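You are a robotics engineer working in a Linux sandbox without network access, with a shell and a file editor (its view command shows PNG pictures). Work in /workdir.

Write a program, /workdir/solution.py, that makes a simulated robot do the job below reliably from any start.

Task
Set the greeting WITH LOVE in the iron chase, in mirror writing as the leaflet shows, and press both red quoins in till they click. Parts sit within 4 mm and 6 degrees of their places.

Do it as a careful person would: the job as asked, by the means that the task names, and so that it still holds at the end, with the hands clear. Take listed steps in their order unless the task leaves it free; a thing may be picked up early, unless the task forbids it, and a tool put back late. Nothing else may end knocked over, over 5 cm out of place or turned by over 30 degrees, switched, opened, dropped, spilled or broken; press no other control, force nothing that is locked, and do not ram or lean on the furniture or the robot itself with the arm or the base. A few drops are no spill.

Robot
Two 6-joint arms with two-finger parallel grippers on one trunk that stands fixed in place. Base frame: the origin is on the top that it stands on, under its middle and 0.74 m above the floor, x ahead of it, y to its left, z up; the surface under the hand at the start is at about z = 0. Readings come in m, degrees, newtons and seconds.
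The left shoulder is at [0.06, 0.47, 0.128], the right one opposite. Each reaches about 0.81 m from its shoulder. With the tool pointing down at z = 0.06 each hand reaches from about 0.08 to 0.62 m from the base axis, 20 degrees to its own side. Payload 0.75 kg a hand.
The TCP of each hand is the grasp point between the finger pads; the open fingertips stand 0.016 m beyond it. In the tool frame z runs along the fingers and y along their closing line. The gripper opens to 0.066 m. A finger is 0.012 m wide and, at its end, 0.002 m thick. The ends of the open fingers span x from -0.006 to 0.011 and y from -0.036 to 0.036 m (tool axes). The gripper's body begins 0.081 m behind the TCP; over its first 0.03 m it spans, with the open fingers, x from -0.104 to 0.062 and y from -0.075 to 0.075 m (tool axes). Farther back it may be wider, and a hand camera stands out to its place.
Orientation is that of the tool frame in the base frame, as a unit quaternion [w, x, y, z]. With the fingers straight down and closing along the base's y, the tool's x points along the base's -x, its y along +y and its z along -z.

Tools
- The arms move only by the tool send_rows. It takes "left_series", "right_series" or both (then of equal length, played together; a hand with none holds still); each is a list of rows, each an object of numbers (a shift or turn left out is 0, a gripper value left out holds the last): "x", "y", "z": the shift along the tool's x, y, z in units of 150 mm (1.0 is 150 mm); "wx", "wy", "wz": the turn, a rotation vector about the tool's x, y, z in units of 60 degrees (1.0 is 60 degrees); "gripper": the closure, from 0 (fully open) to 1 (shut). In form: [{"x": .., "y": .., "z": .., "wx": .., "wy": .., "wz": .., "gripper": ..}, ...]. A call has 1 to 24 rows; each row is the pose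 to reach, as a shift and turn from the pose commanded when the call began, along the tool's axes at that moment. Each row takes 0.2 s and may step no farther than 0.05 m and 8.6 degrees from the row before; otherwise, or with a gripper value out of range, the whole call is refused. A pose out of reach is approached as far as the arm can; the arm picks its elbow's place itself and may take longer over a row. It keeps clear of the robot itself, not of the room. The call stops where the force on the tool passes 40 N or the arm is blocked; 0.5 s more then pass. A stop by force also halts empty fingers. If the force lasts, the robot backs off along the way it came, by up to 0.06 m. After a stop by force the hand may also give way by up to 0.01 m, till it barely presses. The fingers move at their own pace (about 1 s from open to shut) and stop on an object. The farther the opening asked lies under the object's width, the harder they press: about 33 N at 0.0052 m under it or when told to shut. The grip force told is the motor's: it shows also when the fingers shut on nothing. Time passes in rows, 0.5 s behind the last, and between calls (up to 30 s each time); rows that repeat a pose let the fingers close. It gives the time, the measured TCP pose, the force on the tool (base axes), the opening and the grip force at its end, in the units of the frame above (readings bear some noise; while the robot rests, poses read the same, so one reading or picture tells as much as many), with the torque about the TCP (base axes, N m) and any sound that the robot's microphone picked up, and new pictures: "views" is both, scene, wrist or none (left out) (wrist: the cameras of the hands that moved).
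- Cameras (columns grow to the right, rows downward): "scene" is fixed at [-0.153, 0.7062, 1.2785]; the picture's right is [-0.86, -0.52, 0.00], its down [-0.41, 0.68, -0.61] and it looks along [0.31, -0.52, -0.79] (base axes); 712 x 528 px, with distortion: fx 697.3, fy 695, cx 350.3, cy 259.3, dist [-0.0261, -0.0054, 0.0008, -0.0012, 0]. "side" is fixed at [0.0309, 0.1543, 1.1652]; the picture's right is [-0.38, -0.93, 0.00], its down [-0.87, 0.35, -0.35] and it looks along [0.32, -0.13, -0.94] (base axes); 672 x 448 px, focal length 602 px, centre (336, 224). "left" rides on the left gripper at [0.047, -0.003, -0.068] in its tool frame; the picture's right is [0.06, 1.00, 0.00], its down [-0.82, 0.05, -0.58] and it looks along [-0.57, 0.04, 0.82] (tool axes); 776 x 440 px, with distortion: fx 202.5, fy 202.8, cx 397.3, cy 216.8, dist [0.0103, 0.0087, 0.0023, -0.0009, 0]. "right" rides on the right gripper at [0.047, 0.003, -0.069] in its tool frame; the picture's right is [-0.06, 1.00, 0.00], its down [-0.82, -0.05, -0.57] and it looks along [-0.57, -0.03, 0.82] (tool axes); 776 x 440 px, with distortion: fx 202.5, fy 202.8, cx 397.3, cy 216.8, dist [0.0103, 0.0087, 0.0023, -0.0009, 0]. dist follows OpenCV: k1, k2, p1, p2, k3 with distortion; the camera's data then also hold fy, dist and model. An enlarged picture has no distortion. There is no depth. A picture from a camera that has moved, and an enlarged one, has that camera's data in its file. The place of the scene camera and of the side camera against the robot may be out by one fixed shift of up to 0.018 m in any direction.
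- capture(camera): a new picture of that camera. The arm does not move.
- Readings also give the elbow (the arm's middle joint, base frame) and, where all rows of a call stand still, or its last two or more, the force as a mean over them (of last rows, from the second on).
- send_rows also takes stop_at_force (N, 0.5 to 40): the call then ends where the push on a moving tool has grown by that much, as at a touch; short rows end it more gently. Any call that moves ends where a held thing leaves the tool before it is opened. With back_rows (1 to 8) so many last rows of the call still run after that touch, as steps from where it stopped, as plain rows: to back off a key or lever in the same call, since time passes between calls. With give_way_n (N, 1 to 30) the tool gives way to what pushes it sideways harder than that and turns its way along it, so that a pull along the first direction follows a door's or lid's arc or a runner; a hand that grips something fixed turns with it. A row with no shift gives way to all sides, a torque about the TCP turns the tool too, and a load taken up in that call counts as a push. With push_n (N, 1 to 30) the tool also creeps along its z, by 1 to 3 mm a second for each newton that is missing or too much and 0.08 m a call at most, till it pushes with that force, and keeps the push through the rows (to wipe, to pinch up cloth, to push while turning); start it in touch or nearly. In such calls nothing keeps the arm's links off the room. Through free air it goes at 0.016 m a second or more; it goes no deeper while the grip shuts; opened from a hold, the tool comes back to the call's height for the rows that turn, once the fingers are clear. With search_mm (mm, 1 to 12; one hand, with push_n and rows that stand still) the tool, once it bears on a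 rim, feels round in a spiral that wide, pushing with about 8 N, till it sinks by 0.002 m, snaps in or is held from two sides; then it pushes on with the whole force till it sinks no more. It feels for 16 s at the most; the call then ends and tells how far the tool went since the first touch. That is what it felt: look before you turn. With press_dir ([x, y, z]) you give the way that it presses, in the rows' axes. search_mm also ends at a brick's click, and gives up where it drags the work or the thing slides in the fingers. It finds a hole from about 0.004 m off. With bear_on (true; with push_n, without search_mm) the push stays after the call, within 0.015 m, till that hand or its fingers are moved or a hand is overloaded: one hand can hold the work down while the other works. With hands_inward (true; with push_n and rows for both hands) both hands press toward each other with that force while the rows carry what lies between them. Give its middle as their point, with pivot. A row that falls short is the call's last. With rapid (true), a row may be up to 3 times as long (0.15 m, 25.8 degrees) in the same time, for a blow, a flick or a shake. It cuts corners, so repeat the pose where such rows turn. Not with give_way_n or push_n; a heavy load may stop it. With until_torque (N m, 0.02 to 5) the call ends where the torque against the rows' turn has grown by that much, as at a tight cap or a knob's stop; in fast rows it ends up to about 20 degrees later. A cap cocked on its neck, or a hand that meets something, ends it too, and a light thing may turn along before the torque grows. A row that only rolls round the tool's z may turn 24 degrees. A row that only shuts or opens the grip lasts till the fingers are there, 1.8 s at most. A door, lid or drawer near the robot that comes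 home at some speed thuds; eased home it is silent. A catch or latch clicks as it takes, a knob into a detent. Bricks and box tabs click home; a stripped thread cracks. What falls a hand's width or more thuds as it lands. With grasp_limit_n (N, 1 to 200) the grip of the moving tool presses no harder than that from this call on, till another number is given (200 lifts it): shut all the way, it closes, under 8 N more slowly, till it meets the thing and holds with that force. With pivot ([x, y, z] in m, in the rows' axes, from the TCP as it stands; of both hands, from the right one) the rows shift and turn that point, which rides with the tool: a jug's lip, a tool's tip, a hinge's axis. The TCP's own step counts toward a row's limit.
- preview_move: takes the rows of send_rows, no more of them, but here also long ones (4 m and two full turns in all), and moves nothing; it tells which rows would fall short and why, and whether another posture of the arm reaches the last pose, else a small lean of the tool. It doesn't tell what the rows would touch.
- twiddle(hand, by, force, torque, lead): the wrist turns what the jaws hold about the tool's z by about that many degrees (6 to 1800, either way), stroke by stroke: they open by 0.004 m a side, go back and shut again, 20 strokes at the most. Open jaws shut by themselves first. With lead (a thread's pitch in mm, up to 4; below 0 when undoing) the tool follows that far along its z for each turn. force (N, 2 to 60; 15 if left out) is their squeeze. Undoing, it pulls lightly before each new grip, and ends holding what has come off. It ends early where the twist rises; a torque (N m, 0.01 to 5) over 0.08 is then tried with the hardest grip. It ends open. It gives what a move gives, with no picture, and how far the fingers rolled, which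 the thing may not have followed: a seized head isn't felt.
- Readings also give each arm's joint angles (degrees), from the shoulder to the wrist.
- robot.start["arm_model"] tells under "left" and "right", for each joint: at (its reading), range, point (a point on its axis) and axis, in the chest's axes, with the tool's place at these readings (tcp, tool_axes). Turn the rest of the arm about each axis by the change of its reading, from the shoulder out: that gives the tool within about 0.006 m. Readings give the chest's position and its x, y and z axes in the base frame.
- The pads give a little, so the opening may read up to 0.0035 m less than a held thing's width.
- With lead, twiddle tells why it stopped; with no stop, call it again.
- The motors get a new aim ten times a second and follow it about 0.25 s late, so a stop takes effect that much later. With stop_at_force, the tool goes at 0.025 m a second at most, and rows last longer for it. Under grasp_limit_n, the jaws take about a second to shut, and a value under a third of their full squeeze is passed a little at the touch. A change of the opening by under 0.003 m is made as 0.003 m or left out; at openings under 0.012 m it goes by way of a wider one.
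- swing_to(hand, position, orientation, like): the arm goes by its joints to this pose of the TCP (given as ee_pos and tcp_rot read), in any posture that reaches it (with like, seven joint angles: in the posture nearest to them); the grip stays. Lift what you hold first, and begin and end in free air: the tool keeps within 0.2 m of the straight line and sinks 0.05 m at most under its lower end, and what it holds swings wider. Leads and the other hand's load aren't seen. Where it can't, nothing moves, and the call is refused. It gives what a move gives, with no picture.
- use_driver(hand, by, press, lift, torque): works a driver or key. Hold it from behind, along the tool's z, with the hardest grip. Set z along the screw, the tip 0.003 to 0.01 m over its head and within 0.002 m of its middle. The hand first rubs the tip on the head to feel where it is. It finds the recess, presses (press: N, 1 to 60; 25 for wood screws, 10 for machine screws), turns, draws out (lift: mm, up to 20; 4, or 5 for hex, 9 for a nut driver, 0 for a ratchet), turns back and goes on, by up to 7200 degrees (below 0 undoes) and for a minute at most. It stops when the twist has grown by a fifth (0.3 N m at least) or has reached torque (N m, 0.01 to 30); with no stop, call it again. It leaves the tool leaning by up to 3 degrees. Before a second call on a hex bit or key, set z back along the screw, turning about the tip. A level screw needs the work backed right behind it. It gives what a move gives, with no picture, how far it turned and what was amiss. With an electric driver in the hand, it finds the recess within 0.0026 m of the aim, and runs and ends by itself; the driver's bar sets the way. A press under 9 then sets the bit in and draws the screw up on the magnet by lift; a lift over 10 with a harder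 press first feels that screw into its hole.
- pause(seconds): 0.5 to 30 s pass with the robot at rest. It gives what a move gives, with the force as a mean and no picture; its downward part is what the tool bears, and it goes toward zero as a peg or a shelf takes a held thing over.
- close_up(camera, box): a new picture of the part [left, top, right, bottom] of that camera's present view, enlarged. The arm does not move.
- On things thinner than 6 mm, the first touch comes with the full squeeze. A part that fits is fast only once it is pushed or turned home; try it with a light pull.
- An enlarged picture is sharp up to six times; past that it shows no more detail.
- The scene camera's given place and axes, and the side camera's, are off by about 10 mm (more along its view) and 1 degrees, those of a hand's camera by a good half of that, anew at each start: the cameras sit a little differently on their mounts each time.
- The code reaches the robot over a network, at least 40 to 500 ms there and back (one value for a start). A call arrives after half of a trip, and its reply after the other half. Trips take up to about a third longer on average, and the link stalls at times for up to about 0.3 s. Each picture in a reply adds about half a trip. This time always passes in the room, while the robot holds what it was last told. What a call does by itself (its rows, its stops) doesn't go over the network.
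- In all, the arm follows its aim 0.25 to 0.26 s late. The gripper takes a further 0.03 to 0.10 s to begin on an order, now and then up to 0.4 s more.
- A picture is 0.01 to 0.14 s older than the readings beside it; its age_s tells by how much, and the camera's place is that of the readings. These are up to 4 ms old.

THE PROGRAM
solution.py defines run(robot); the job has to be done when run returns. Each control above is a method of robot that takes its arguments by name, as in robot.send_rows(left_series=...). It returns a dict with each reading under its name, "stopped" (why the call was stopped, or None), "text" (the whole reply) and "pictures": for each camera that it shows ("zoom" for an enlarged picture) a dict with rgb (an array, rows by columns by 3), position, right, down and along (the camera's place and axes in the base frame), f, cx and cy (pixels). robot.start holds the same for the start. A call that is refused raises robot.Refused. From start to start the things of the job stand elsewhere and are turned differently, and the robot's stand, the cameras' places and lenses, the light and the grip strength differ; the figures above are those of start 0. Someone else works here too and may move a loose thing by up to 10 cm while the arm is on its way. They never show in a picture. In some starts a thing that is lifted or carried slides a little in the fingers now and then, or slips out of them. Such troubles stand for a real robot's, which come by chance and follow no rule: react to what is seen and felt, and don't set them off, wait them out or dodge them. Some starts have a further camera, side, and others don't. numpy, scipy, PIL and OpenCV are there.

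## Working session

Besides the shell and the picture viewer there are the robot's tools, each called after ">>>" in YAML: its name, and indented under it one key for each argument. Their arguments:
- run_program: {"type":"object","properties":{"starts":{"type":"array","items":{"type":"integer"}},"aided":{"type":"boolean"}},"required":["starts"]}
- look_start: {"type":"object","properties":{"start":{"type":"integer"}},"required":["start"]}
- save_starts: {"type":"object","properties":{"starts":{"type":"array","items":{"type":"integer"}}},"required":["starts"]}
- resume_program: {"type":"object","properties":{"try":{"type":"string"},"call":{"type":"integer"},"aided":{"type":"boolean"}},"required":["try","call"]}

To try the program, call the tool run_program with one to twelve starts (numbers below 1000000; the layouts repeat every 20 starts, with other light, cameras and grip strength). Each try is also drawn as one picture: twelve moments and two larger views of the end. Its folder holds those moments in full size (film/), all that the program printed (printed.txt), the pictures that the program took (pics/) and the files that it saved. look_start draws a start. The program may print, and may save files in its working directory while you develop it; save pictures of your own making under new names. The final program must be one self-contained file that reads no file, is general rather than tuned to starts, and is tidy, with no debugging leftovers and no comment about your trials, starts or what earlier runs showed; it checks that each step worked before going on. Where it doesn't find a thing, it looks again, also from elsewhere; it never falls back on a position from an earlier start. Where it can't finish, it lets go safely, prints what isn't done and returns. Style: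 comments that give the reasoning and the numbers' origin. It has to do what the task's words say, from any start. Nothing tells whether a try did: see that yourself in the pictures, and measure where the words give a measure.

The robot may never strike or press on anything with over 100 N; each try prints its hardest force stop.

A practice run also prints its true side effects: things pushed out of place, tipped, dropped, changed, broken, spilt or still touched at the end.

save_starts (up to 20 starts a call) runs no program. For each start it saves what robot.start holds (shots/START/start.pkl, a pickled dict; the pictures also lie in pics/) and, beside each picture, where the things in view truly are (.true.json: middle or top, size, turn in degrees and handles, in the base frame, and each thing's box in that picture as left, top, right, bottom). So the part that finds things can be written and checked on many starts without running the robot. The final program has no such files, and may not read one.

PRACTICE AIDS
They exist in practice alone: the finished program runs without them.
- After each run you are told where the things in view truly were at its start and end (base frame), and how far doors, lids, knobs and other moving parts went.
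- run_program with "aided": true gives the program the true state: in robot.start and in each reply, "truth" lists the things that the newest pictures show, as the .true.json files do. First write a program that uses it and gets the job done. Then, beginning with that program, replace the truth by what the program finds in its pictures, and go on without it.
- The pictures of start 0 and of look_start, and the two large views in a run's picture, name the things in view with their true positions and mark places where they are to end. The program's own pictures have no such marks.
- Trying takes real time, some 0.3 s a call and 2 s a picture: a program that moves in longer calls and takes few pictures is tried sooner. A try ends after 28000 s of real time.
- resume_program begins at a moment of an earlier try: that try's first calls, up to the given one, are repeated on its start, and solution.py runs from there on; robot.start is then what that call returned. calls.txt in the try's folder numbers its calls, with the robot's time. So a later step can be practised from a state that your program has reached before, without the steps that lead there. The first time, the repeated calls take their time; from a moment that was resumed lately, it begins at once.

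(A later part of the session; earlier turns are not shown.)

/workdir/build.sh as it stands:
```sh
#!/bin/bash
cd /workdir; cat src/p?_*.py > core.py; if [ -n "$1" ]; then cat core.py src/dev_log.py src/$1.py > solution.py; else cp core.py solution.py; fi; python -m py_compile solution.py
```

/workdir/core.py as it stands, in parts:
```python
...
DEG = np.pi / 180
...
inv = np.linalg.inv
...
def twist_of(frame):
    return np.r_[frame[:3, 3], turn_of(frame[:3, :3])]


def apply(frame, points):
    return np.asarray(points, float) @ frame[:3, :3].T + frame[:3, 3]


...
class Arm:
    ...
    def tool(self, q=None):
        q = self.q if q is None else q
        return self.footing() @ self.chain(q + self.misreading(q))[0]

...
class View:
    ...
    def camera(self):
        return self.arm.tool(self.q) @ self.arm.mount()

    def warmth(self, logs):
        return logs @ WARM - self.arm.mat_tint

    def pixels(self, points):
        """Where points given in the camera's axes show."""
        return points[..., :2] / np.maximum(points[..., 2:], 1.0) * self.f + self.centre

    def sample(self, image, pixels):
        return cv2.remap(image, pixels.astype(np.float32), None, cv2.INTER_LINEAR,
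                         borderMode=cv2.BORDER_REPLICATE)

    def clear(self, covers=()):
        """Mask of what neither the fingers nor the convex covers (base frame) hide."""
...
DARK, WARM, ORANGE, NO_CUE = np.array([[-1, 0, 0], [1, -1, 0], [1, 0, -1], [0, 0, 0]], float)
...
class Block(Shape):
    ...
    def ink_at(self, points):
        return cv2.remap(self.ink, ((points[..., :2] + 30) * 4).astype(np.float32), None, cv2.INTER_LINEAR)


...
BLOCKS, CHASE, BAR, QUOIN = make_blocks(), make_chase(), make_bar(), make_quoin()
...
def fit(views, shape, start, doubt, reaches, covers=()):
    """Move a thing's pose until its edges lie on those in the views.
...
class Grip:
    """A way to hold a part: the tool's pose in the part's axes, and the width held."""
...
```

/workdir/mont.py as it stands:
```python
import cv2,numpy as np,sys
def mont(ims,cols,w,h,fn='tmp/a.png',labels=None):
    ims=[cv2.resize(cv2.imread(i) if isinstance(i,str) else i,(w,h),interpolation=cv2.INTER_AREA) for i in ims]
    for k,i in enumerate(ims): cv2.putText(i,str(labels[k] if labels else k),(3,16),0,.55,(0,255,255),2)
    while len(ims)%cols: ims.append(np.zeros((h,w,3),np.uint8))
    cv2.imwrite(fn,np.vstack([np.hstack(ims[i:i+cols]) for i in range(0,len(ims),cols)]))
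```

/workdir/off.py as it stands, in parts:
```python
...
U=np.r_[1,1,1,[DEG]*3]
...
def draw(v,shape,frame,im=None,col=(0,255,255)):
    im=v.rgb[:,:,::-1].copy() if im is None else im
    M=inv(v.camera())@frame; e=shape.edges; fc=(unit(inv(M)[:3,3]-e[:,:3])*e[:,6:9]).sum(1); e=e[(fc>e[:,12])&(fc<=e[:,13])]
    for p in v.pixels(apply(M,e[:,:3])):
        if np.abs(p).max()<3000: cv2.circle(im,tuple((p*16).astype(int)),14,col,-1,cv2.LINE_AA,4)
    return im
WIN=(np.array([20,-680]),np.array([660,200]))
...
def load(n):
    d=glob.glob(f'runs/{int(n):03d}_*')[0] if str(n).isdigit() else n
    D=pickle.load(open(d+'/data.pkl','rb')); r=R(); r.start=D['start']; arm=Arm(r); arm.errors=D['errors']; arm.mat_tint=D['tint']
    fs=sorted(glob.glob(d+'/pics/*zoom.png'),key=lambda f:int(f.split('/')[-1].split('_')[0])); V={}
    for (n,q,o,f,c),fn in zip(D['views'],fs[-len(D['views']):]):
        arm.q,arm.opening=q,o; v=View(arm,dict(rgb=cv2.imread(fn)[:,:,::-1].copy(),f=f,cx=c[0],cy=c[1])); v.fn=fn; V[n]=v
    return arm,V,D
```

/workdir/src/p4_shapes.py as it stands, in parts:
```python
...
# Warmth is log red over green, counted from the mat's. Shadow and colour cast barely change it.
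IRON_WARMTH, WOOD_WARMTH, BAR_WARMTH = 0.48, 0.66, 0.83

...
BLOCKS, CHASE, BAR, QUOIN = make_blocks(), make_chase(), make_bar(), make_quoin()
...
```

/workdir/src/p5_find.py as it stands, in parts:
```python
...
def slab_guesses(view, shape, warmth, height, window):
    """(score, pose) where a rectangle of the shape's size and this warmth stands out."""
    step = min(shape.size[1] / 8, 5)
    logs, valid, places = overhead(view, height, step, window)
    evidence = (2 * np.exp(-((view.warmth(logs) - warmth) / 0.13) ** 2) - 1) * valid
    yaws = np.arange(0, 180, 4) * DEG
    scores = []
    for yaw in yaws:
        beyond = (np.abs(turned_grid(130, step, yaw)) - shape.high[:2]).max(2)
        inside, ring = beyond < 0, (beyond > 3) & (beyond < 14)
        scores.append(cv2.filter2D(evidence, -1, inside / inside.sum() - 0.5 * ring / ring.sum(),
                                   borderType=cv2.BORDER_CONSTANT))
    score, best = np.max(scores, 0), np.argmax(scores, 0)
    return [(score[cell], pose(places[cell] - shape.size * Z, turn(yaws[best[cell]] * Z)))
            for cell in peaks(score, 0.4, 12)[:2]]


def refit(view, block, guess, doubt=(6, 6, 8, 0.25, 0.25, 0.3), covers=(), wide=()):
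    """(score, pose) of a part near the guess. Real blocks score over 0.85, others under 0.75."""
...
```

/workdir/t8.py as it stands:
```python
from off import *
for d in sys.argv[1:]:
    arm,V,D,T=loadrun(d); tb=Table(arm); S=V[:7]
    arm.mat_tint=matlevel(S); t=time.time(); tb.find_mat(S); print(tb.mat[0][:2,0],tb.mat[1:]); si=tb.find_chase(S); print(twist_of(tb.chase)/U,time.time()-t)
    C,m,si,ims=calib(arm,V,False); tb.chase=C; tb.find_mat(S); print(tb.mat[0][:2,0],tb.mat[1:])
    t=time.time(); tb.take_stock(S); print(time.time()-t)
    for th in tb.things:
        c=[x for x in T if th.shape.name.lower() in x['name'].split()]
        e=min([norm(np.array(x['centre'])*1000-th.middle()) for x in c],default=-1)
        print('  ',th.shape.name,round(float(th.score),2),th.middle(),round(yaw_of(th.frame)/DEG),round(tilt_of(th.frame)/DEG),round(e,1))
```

View /workdir/tmp/a.png

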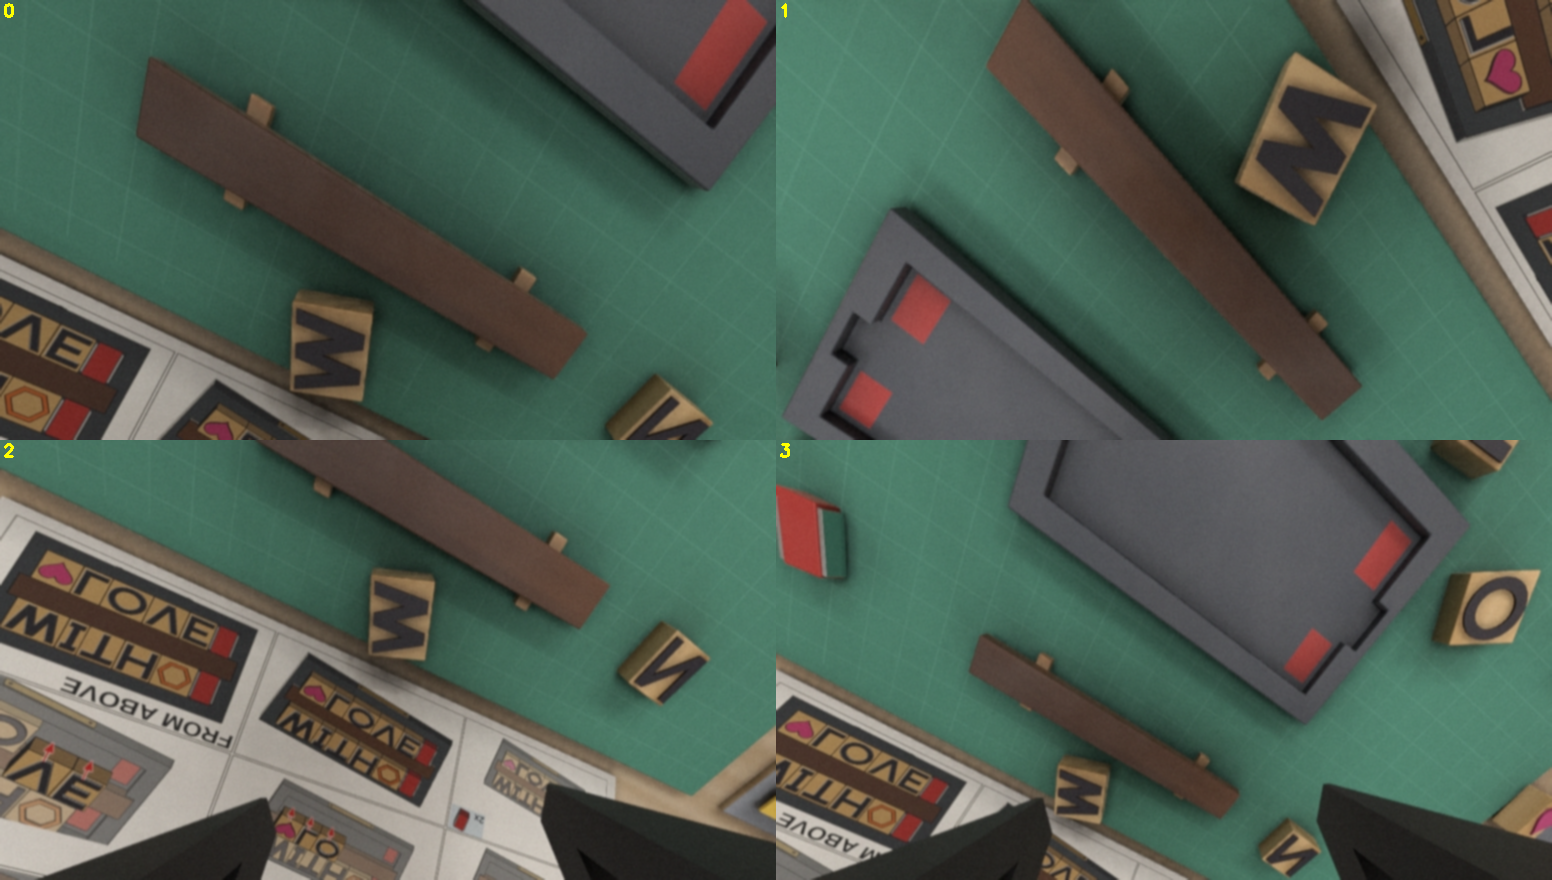

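```bash
cd /workdir; python - <<'E'
from off import *
arm,V,D=load(11); print(arm.mat_tint)
def w(v,x,y): 
    c=v.rgb[y-4:y+5,x-4:x+5].reshape(-1,3).mean(0); return c, round(float(np.log(c+4)@WARM),2)
v=V[38]; 
for p in ((200,110),(370,230),(540,340),(400,100),(100,200),(640,100),(620,20)): print(p,w(v,*p))
v=V[41]
for p in ((260,60),(400,200),(540,380),(100,100),(400,380)): print(p,w(v,*p))
for n in V:
    v=V[n]; o=(np.log(v.rgb[::4,::4]+4.)@WARM).ravel(); print(n,np.round(np.median(o[o<-.25]),2) if (o<-.25).any() else None,end='; ')
E
```

```text
-0.4519851237430572
(200, 110) (array([71.41, 57.44, 50.85]), 0.2)
(370, 230) (array([71.8 , 55.19, 46.83]), 0.25)
(540, 340) (array([78.85, 58.05, 47.2 ]), 0.29)
(400, 100) (array([58.4 , 94.2 , 79.04]), -0.45)
(100, 200) (array([ 64.6 , 106.44,  89.14]), -0.48)
(640, 100) (array([76.91, 77.47, 81.1 ]), -0.01)
(620, 20) (array([74.63, 74.8 , 77.52]), -0.0)
(260, 60) (array([95.41, 71.27, 58.99]), 0.28)
(400, 200) (array([68.58, 50.42, 41.35]), 0.29)
(540, 380) (array([76.35, 62.48, 55.46]), 0.19)
(100, 100) (array([ 79.74, 129.09, 108.81]), -0.46)
(400, 380) (array([61.6 , 97.41, 81.6 ]), -0.44)
3 -0.46; 5 -0.46; 7 -0.45; 9 -0.45; 11 -0.45; 13 -0.45; 15 -0.45; 17 -0.46; 19 -0.45; 21 -0.45; 23 -0.45; 25 -0.45; 27 -0.45; 29 -0.45; 31 -0.45; 33 -0.45; 35 -0.44; 38 -0.46; 41 -0.45; 44 -0.45; 46 -0.45; 48 -0.46; 50 -0.45; 52 -0.45; 54 -0.45; 56 -0.45; 58 -0.45; 60 -0.45; 63 -0.45; 66 -0.45; 68 -0.45; 70 -0.46; 72 -0.45; 74 -0.46; 76 -0.45; 78 -0.45; 80 -0.46; 82 -0.46; 84 -0.45; 86 -0.46; 88 -0.45; 
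```

```bash
cd /workdir; python - <<'E'
s=open('src/p5_find.py').read()
s=s.replace('''    """(score, pose) where a rectangle of the shape's size and this warmth stands out."""''','''    """(score, pose) where a dark rectangle of the shape's size, within this range of warmth, stands out."""''')
s=s.replace('''    evidence = (2 * np.exp(-((view.warmth(logs) - warmth) / 0.13) ** 2) - 1) * valid
''','''    warm = view.warmth(logs)
    mat = logs[valid & (np.abs(warm) < 0.17), 1]
    # Iron and walnut are darker than the mat; the table and the leaflet are far lighter.
    dark = logs[..., 1] < (np.median(mat) + 0.3 if len(mat) else np.inf)
    evidence = (2.0 * (dark & (warm > warmth[0]) & (warm < warmth[1])) - 1) * valid
''')
open('src/p5_find.py','w').write(s)
s=open('src/p4_shapes.py').read()
s=s.replace("IRON_WARMTH, WOOD_WARMTH, BAR_WARMTH = 0.48, 0.66, 0.83","IRON_WARMTH, BAR_WARMTH, WOOD_WARMTH = (0.33, 0.6), (0.58, 1.05), 0.66")
open('src/p4_shapes.py','w').write(s)
E
./build.sh dev_a; python - <<'E'
from off import *
arm,V,D=load(11)
for n in list(V)[:7]+list(V)[17:21]:
    v=V[n]; G=slab_guesses(v,BAR,BAR_WARMTH,26,WIN)
    print(n,'chase',[(round(s,2),twist_of(g)[[0,1,5]]/U[[0,1,5]]) for s,g in slab_guesses(v,CHASE,IRON_WARMTH,22,WIN)])
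    for sc,g in G:
        s,f=refit(v,BAR,g,(20,8,12,.15,.08,.1),(),(12,7,4)); print('   ',round(sc,2),twist_of(g)/U,round(s,2),twist_of(f)/U)
E
python t8.py runs/010_start{0,7,17} | grep -v "^   [A-Zh]"
```

```text
3 chase [(np.float64(1.1), array([ 345., -215.,   92.])), (np.float64(0.82), array([ 345., -550.,    4.]))]
    0.6 [ 188. -146.   15.    0.    0.   88.] 0.58 [ 186.8  -138.76   19.06    1.62    0.9    90.37]
    0.54 [ 494. -491.   15.    0.    0.    0.] 0.61 [ 493.31 -493.16   10.26   -0.05    0.83    0.33]
5 chase [(np.float64(1.27), array([ 350., -215.,   92.]))]
    1.35 [ 482. -215.   15.    0.    0.   92.] 0.96 [ 485.38 -213.85   17.05   -0.69   -0.06   90.6 ]
    0.76 [179. -92.  15.   0.   0.  84.] 0.58 [187.55 -80.4   12.39   2.47   1.46  90.49]
7 chase [(np.float64(0.6), array([290., 155.,   0.])), (np.float64(0.49), array([530.,  85., 156.]))]
    1.25 [338.  76.  15.   0.   0.   0.] 0.65 [338.1   74.67  14.52   3.96  -1.55  -0.37]
    1.24 [464.  76.  15.   0.   0.   0.] 0.65 [453.4   76.17  13.31   3.35  -0.97  -0.12]
9 chase [(np.float64(0.81), array([600., 100.,  92.]))]
    1.27 [467.  76.  15.   0.   0.   0.] 0.67 [467.94  76.89  10.94   5.37   0.25   0.53]
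    1.21 [404.  76.  15.   0.   0.   0.] 0.66 [404.24  75.18  13.21   5.12   0.35   0.6 ]
11 chase [(np.float64(0.8), array([ 595., -580.,   88.]))]
    1.04 [ 482. -215.   15.    0.    0.   92.] 0.94 [ 482.23 -214.55   13.16    0.57    0.97   90.63]
    0.69 [ 608. -299.   15.    0.    0.   96.] 0.47 [ 602.5  -301.73   37.46   -1.71    1.93   90.78]
13 chase [(np.float64(1.08), array([ 350., -215.,   88.])), (np.float64(0.83), array([ 450., -555.,    4.]))]
    1.31 [ 482. -215.   15.    0.    0.   92.] 0.96 [ 484.32 -213.83   13.73   -0.32   -0.72   90.85]
    0.62 [ 596. -305.   15.    0.    0.   88.] 0.49 [ 599.31 -307.39   19.32  -13.23    2.84   84.73]
15 chase [(np.float64(0.85), array([ 240., -590.,   80.])), (np.float64(0.8), array([ 420., -560.,    0.]))]
    0.77 [ 479. -242.   15.    0.    0.   88.] 0.85 [ 485.02 -242.15   11.22   -1.68    0.11   90.28]
    0.64 [ 377. -506.   15.    0.    0.    0.] 0.54 [ 375.2  -503.09    5.42   -0.95   -1.06    0.74]
38 chase []
    1.35 [ 485. -215.   15.    0.    0.   92.] 0.73 [ 484.74 -215.97   16.25    1.5     0.28   90.75]
41 chase [(np.float64(0.51), array([ 355., -215.,   92.]))]
    1.28 [ 485. -212.   15.    0.    0.   92.] 0.95 [ 484.33 -214.79   17.37    4.73    3.66   90.46]
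44 chase []
    1.1 [ 485. -215.   15.    0.    0.   92.] 0.96 [ 484.02 -214.9    13.14    1.83   -0.32   90.58]
    0.62 [ 611. -263.   15.    0.    0.   80.] 0.36 [ 611.46 -255.14   24.33    1.36    2.83   78.94]
46 chase [(np.float64(0.89), array([ 350., -220.,   92.]))]
    1.35 [ 482. -215.   15.    0.    0.   92.] 0.97 [ 484.79 -215.15   16.32    0.3    -0.2    90.89]
    0.44 [ 596. -395.   15.    0.    0.   88.] 0.51 [ 602.11 -400.05   14.89   -7.43   -2.7    88.74]
[1.   0.02] (array([ 168.31, -464.24,    0.  ]), array([560.82, 101.08,   9.  ]))
[ 307.2  -204.58   16.25    7.62    2.9    -3.72] 0.6479852199554443
[ 1.   -0.04] (array([ 213.79, -497.23,    0.  ]), array([569.82,  61.75,   9.  ]))
9.850150346755981
   bar 1.3 [ 488.  -236.    20.5] 88 0 19.4
   quoin 0.46 [ 489.05 -394.9    25.5 ] 174 90 37.3
   quoin 0.95 [ 518.76 -403.02   18.88] 42 4 22.4
   quoin 0.94 [ 548.54 -489.19   17.11] 55 2 25.1
[1. 0.] (array([ 200., -516.,    0.]), array([584.,  48.,   9.]))
[ 343.03 -236.09    3.54   -2.94   -1.3   -87.8 ] 0.6485099792480469
[1.   0.01] (array([ 203.27, -496.73,    0.  ]), array([558.48,  63.95,   9.  ]))
8.261335372924805
   bar 1.33 [ 488.  -212.    20.5] 92 0 6.3
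   quoin 0.67 [ 174.84 -405.06   11.  ] 150 90 4.1
   quoin 0.98 [ 251.1  -350.27   18.8 ] 142 1 5.6
[1. 0.] (array([ 200., -508.,    0.]), array([572.,  60.,   9.]))
[ 288.47 -226.29    8.38   -2.09   -1.11   56.7 ] 0.5626099109649658
[1.   0.01] (array([ 190.54, -489.68,    0.  ]), array([547.07,  70.33,   9.  ]))
8.977475881576538
   bar 1.34 [ 476.  -203.    20.5] 92 0 7.5
   quoin 0.95 [ 415.5  -418.91   18.71] 134 4 7.5
   quoin 0.72 [ 415.6  -356.44   25.5 ] 180 90 27.8
   quoin 0.94 [ 440.73 -362.54   18.36] 59 2 7.7
```

>>> run_program:
  starts: [2]
  aided: true

```text
start 2: the program ran to its end; ended at 184 s after 98 calls; force stops 0; side effects: type w is still touched; picture: runs/012_start2/film.png
truly, at the start (base frame, m): iron chase middle [0.35, -0.217, 0.017], turned -90.0 degrees; wooden spacing bar middle [0.485, -0.217, 0.023], turned -90.0 degrees; letter o block middle [0.307, -0.076, 0.021], turned -55.0 degrees; letter t block middle [0.258, -0.142, 0.021], turned -81.0 degrees; heart block middle [0.368, 0.082, 0.016], turned 98.0 degrees; letter w block middle [0.535, -0.22, 0.021], turned -161.0 degrees; letter e block middle [0.223, -0.033, 0.021], turned 180.0 degrees; letter v block middle [0.25, -0.334, 0.021], turned 18.0 degrees; letter h block middle [0.187, -0.188, 0.017], turned 99.0 degrees; letter l block middle [0.295, -0.394, 0.021], turned -144.0 degrees; hexagon block middle [0.435, -0.486, 0.021], turned 172.0 degrees; letter i block middle [0.586, -0.479, 0.012], turned 169.0 degrees; red spring quoin middle [0.478, -0.403, 0.019], turned -80.0 degrees; red spring quoin middle [0.527, -0.479, 0.019], turned -13.0 degrees; brown spacer strip middle [0.455, 0.387, 0.021], turned -90.0 degrees;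 teal front cover middle [0.428, 0.582, 0.024], turned -90.0 degrees
truly, at the end (base frame, m): iron chase middle [0.35, -0.217, 0.017], turned -90.0 degrees; wooden spacing bar middle [0.35, -0.217, 0.022], turned -90.0 degrees; letter o block middle [0.307, -0.076, 0.021], turned -55.0 degrees; letter t block middle [0.258, -0.142, 0.021], turned -81.0 degrees; heart block middle [0.368, 0.082, 0.016], turned 98.0 degrees; letter w block middle [0.379, -0.28, 0.065], turned -90.0 degrees; letter e block middle [0.223, -0.033, 0.021], turned 180.0 degrees; letter v block middle [0.25, -0.334, 0.021], turned 18.0 degrees; letter h block middle [0.186, -0.188, 0.017], turned 99.0 degrees; letter l block middle [0.295, -0.394, 0.021], turned -144.0 degrees; hexagon block middle [0.435, -0.486, 0.021], turned 172.0 degrees; letter i block middle [0.586, -0.479, 0.012], turned 169.0 degrees; red spring quoin middle [0.478, -0.403, 0.019], turned -80.0 degrees; red spring quoin middle [0.527, -0.479, 0.019], turned -13.0 degrees; green project board middle [0.38, -0.217, 0.009], turned -90.0 degrees; letter f block middle [0.344, -0.377, 0.021], turned -88.0 degrees
Traceback (most recent call last):
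  File "solution.py", line 1504, in run
    job.fill(slot)
    ~~~~~~~~^^^^^^
  File "solution.py", line 1433, in fill
    self.insert(slot)
    ~~~~~~~~~~~^^^^^^
  File "solution.py", line 1398, in insert
    self.measure_held(view)
    ~~~~~~~~~~~~~~~~~^^^^^^
  File "solution.py", line 1378, in measure_held
    raise Trouble('it is not seen in the fingers')
<run_path>.Trouble: it is not seen in the fingers
```

```bash
cd /workdir; cat runs/012_start2/log.txt | head -40; python - <<'E'
from off import *
arm,V,D=load(12); K=list(V)[17:]; print(K)
mont([V[n].fn for n in K],3,600,340,labels=K)
E
```

```text
[35] explored [('F', 0.98), ('V', 0.98), ('L', 0.98), ('H', 0.97), ('hexagon', 0.95), ('bar', 1.35), ('quoin', 0.95), ('O', 0.96), ('E', 0.99), ('W', 0.98), ('T', 0.97), ('K', 0.97), ('N', 0.98), ('quoin', 0.87), ('heart', 0.97), ('I', 0.97), ('quoin', 0.93)]
[40] take bar (0, -30, 0) 33.0 0.93 [ 3.13  0.31  0.18 -2.85  1.51 -0.33]
[40]    truth in chase [  0. 135.  14.] yaw 0.0 tilt 0 mine [ -1.56 134.68  12.6 ] 180 1 chase [0.35, -0.217, 0.017] -90.0
[46] gripped 22.6 24.0 [-0.56 -1.21 -0.86 -0.24  0.11  0.04]
[49] held 0.94 [-0.22 -0.29 -0.54  0.07  0.01 -0.41]
[49] chase [-0.   -0.9   0.    0.13 -0.33 -0.31]
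[49]    truth in chase [ 1. -3. 46.] yaw 0.0 tilt 13 mine [-0.69 -2.17 45.75] 0 14 chase [0.35, -0.217, 0.017] -90.0
[55] in [-2.01 -1.75  4.71  0.14  0.38  0.74] [1.9, 1.1, 7.0] 
[59] check bar 0.94 [ 0.09 -2.29  5.35 -0.48  2.84  1.51]
[59]    truth in chase [ 0. -2. 17.] yaw 1.0 tilt 3 mine [ 0.36 -2.24 16.84] 2 2 chase [0.35, -0.217, 0.017] -90.0
[63] take bar (0, 0, 0) 38.0 0.91 [-2.01 -0.11 -3.44 -1.26 -2.3   0.26]
[63]    truth in chase [ 0. -2. 17.] yaw 1.0 tilt 3 mine [ 3.   -1.8  16.65] 182 4 chase [0.35, -0.217, 0.017] -90.0
[69] gripped 23.0 24.0 [ 1.19 -1.64  0.57 -0.16 -0.07  0.03]
[72] held 0.91 [-0.07 -0.44 -0.16  0.45 -0.89  0.37]
[72] chase [ 0.77  0.11 -0.22  0.19  0.    0.24]
[72]    truth in chase [-6.  1. 49.] yaw 0.0 tilt 15 mine [-4.43  1.31 48.53] 0 15 chase [0.35, -0.217, 0.017] -90.0
[78] in [ 1.08 -0.22  0.5   0.11 -0.29  0.32] [-0.9, -1.7, 0.4] 
[82] check bar 0.92 [-0.39  0.01  0.07  0.33  2.48  0.08]
[82]    truth in chase [ 0.  0. 13.] yaw 0.0 tilt 0 mine [-0.15 -0.02 11.56] 0 2 chase [0.35, -0.217, 0.017] -90.0
[87] take W (0, 15, 0) 48.0 0.96 [1.04 0.35 0.33 0.34 0.31 0.09]
[87]    truth in chase [  3. 185.  12.] yaw -71.0 tilt 0 mine [  4.58 184.94  10.4 ] -71 1 chase [0.35, -0.217, 0.017] -90.0
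[93] gripped 32.8 34.0 [-1.12 -1.39  0.47 -0.08  0.14  0.01]
[98] held 0.72 [ 0.36  0.22 -1.02 -0.58  0.23 -0.05]
[98] Traceback (most recent call last):
  File "solution.py", line 1504, in run
    job.fill(slot)
    ~~~~~~~~^^^^^^
  File "solution.py", line 1433, in fill
    self.insert(slot)
    ~~~~~~~~~~~^^^^^^
  File "solution.py", line 1398, in insert
    self.measure_held(view)
    ~~~~~~~~~~~~~~~~~^^^^^^
  File "solution.py", line 1378, in measure_held
    raise Trouble('it is not seen in the fingers')
<run_path>.Trouble: it is not seen in the fingers

[38, 40, 49, 59, 61, 63, 72, 82, 84, 87, 98]
```

View /workdir/tmp/a.png

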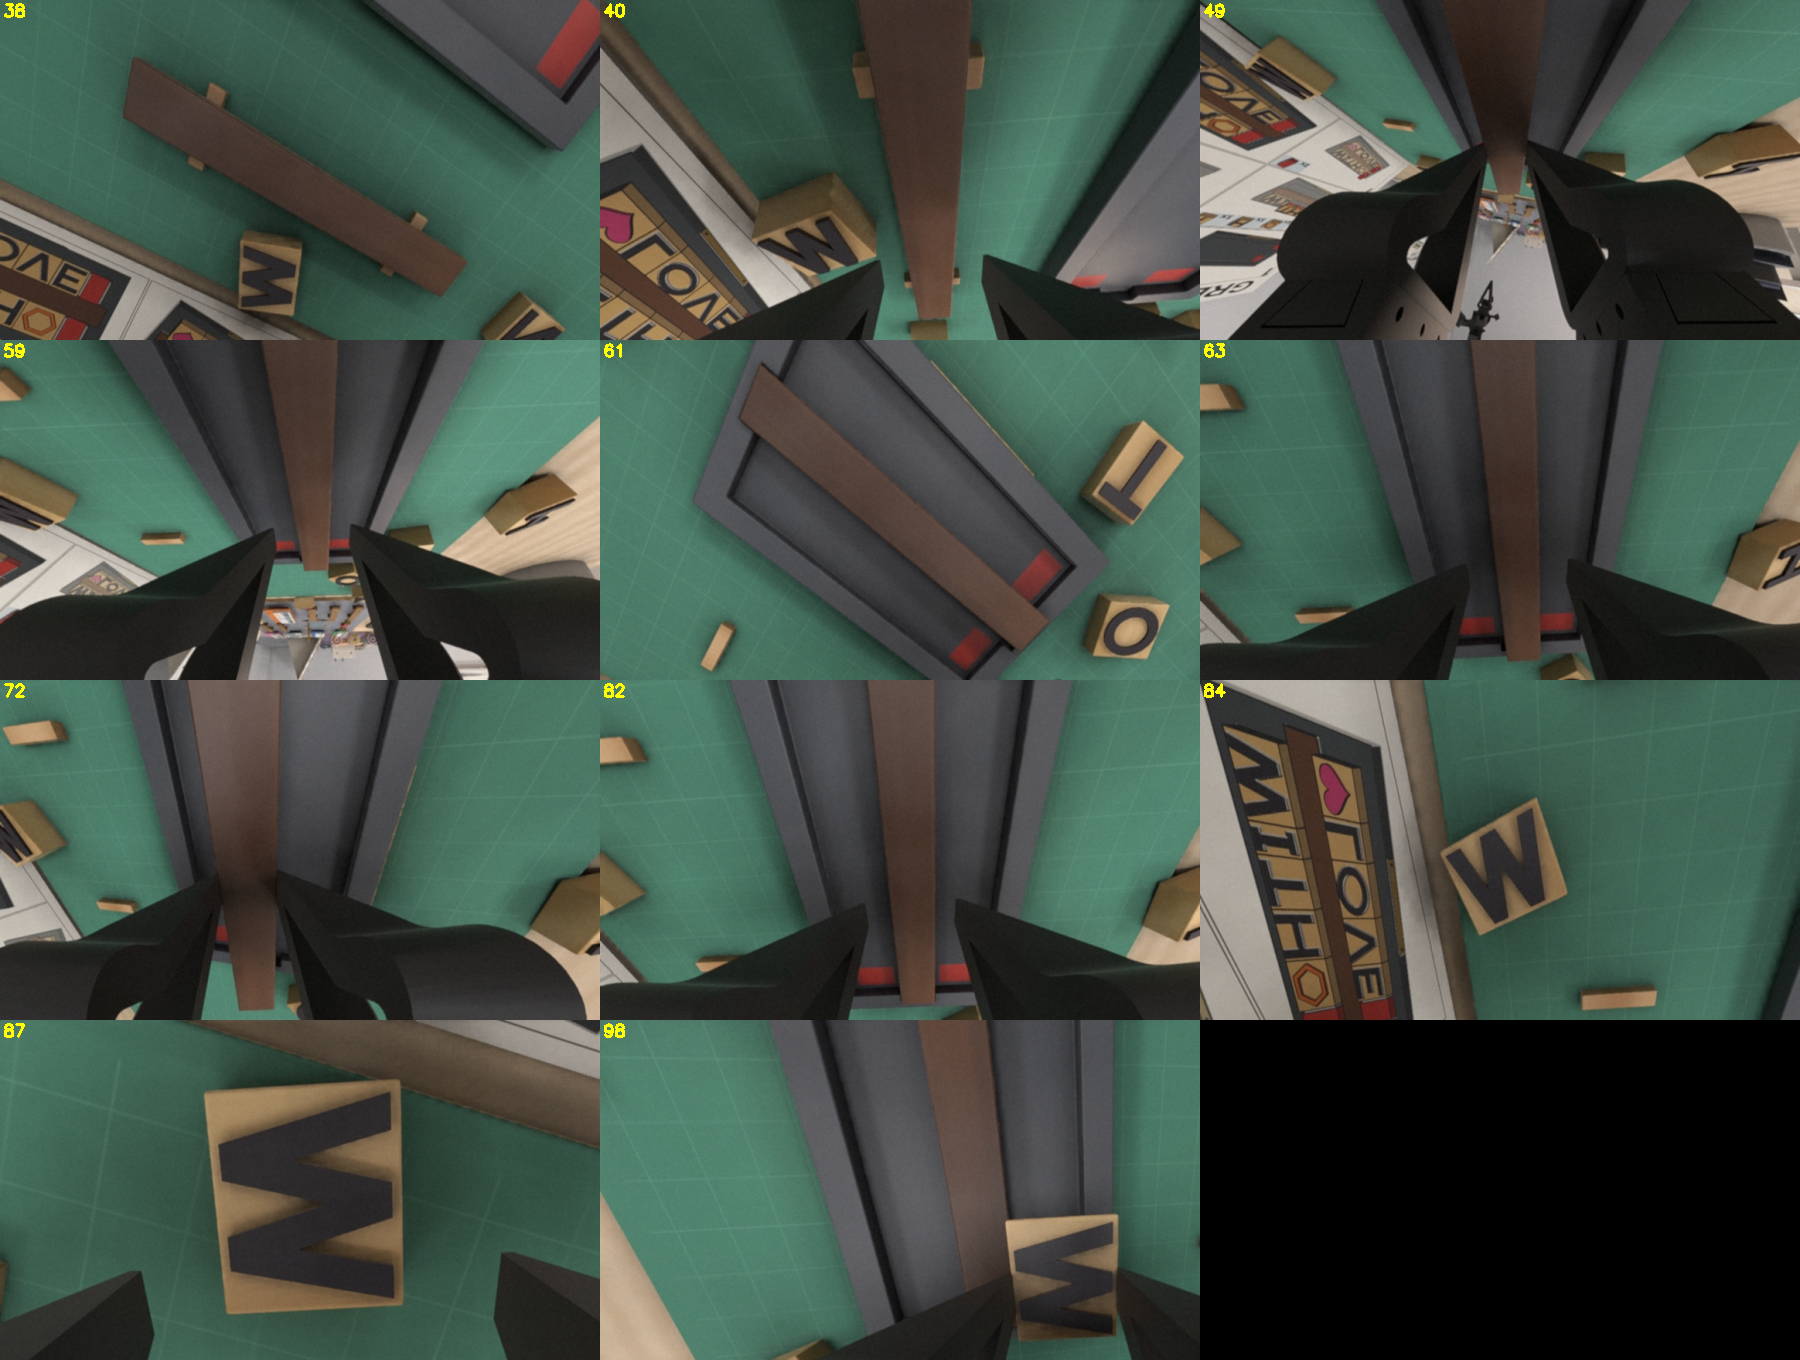

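```bash
cd /workdir; cat > t9.py <<'E'
from off import *
arm,V,D=load(12); v=V[98]; B=BLOCKS['W']
g=arm.tool(v.q)@inv(Grip(B,0,15*DEG,0).tool)
f,share,_=fit([v],B,g,(3,1.5,3,.05,.15,.05),(3,2,1.6,1,.6)); print(share,twist_of(inv(g)@f)/U)
face = np.stack(np.meshgrid(np.arange(B.low[0] + 1, B.high[0] - 0.9, 0.7), np.arange(-16, 16.1, 0.7)), -1)
px=v.pixels(apply(inv(v.camera())@f,np.dstack([face,face[...,0]*0+22]))); sh=v.sample(v.clear(),px)>0
ink,logs=B.ink_at(face)[sh],np.log(v.sample(v.rgb,px)[sh]+4.)
for c in (DARK,-WARM,-ORANGE,np.array([-2,0,1.])): print(np.corrcoef(ink,logs@c)[0,1])
print(sh.mean(),np.median(v.warmth(logs[ink<.15])),np.median(v.warmth(logs[ink>.85])))
im=draw(v,B,f); im[v.clear()==0]//=2; cv2.imwrite('tmp/a.png',cv2.resize(im[200:,300:700],None,fx=3,fy=3))
E
python t9.py
```

```text
0.9357142857142857 [-0.75  0.21 -0.55 -0.6   0.34 -0.05]
0.7156525530571353
0.8989924057986028
0.9567593906230315
0.8602386777543548
0.9549407114624506 0.6240119655205718 0.492807118263312
```

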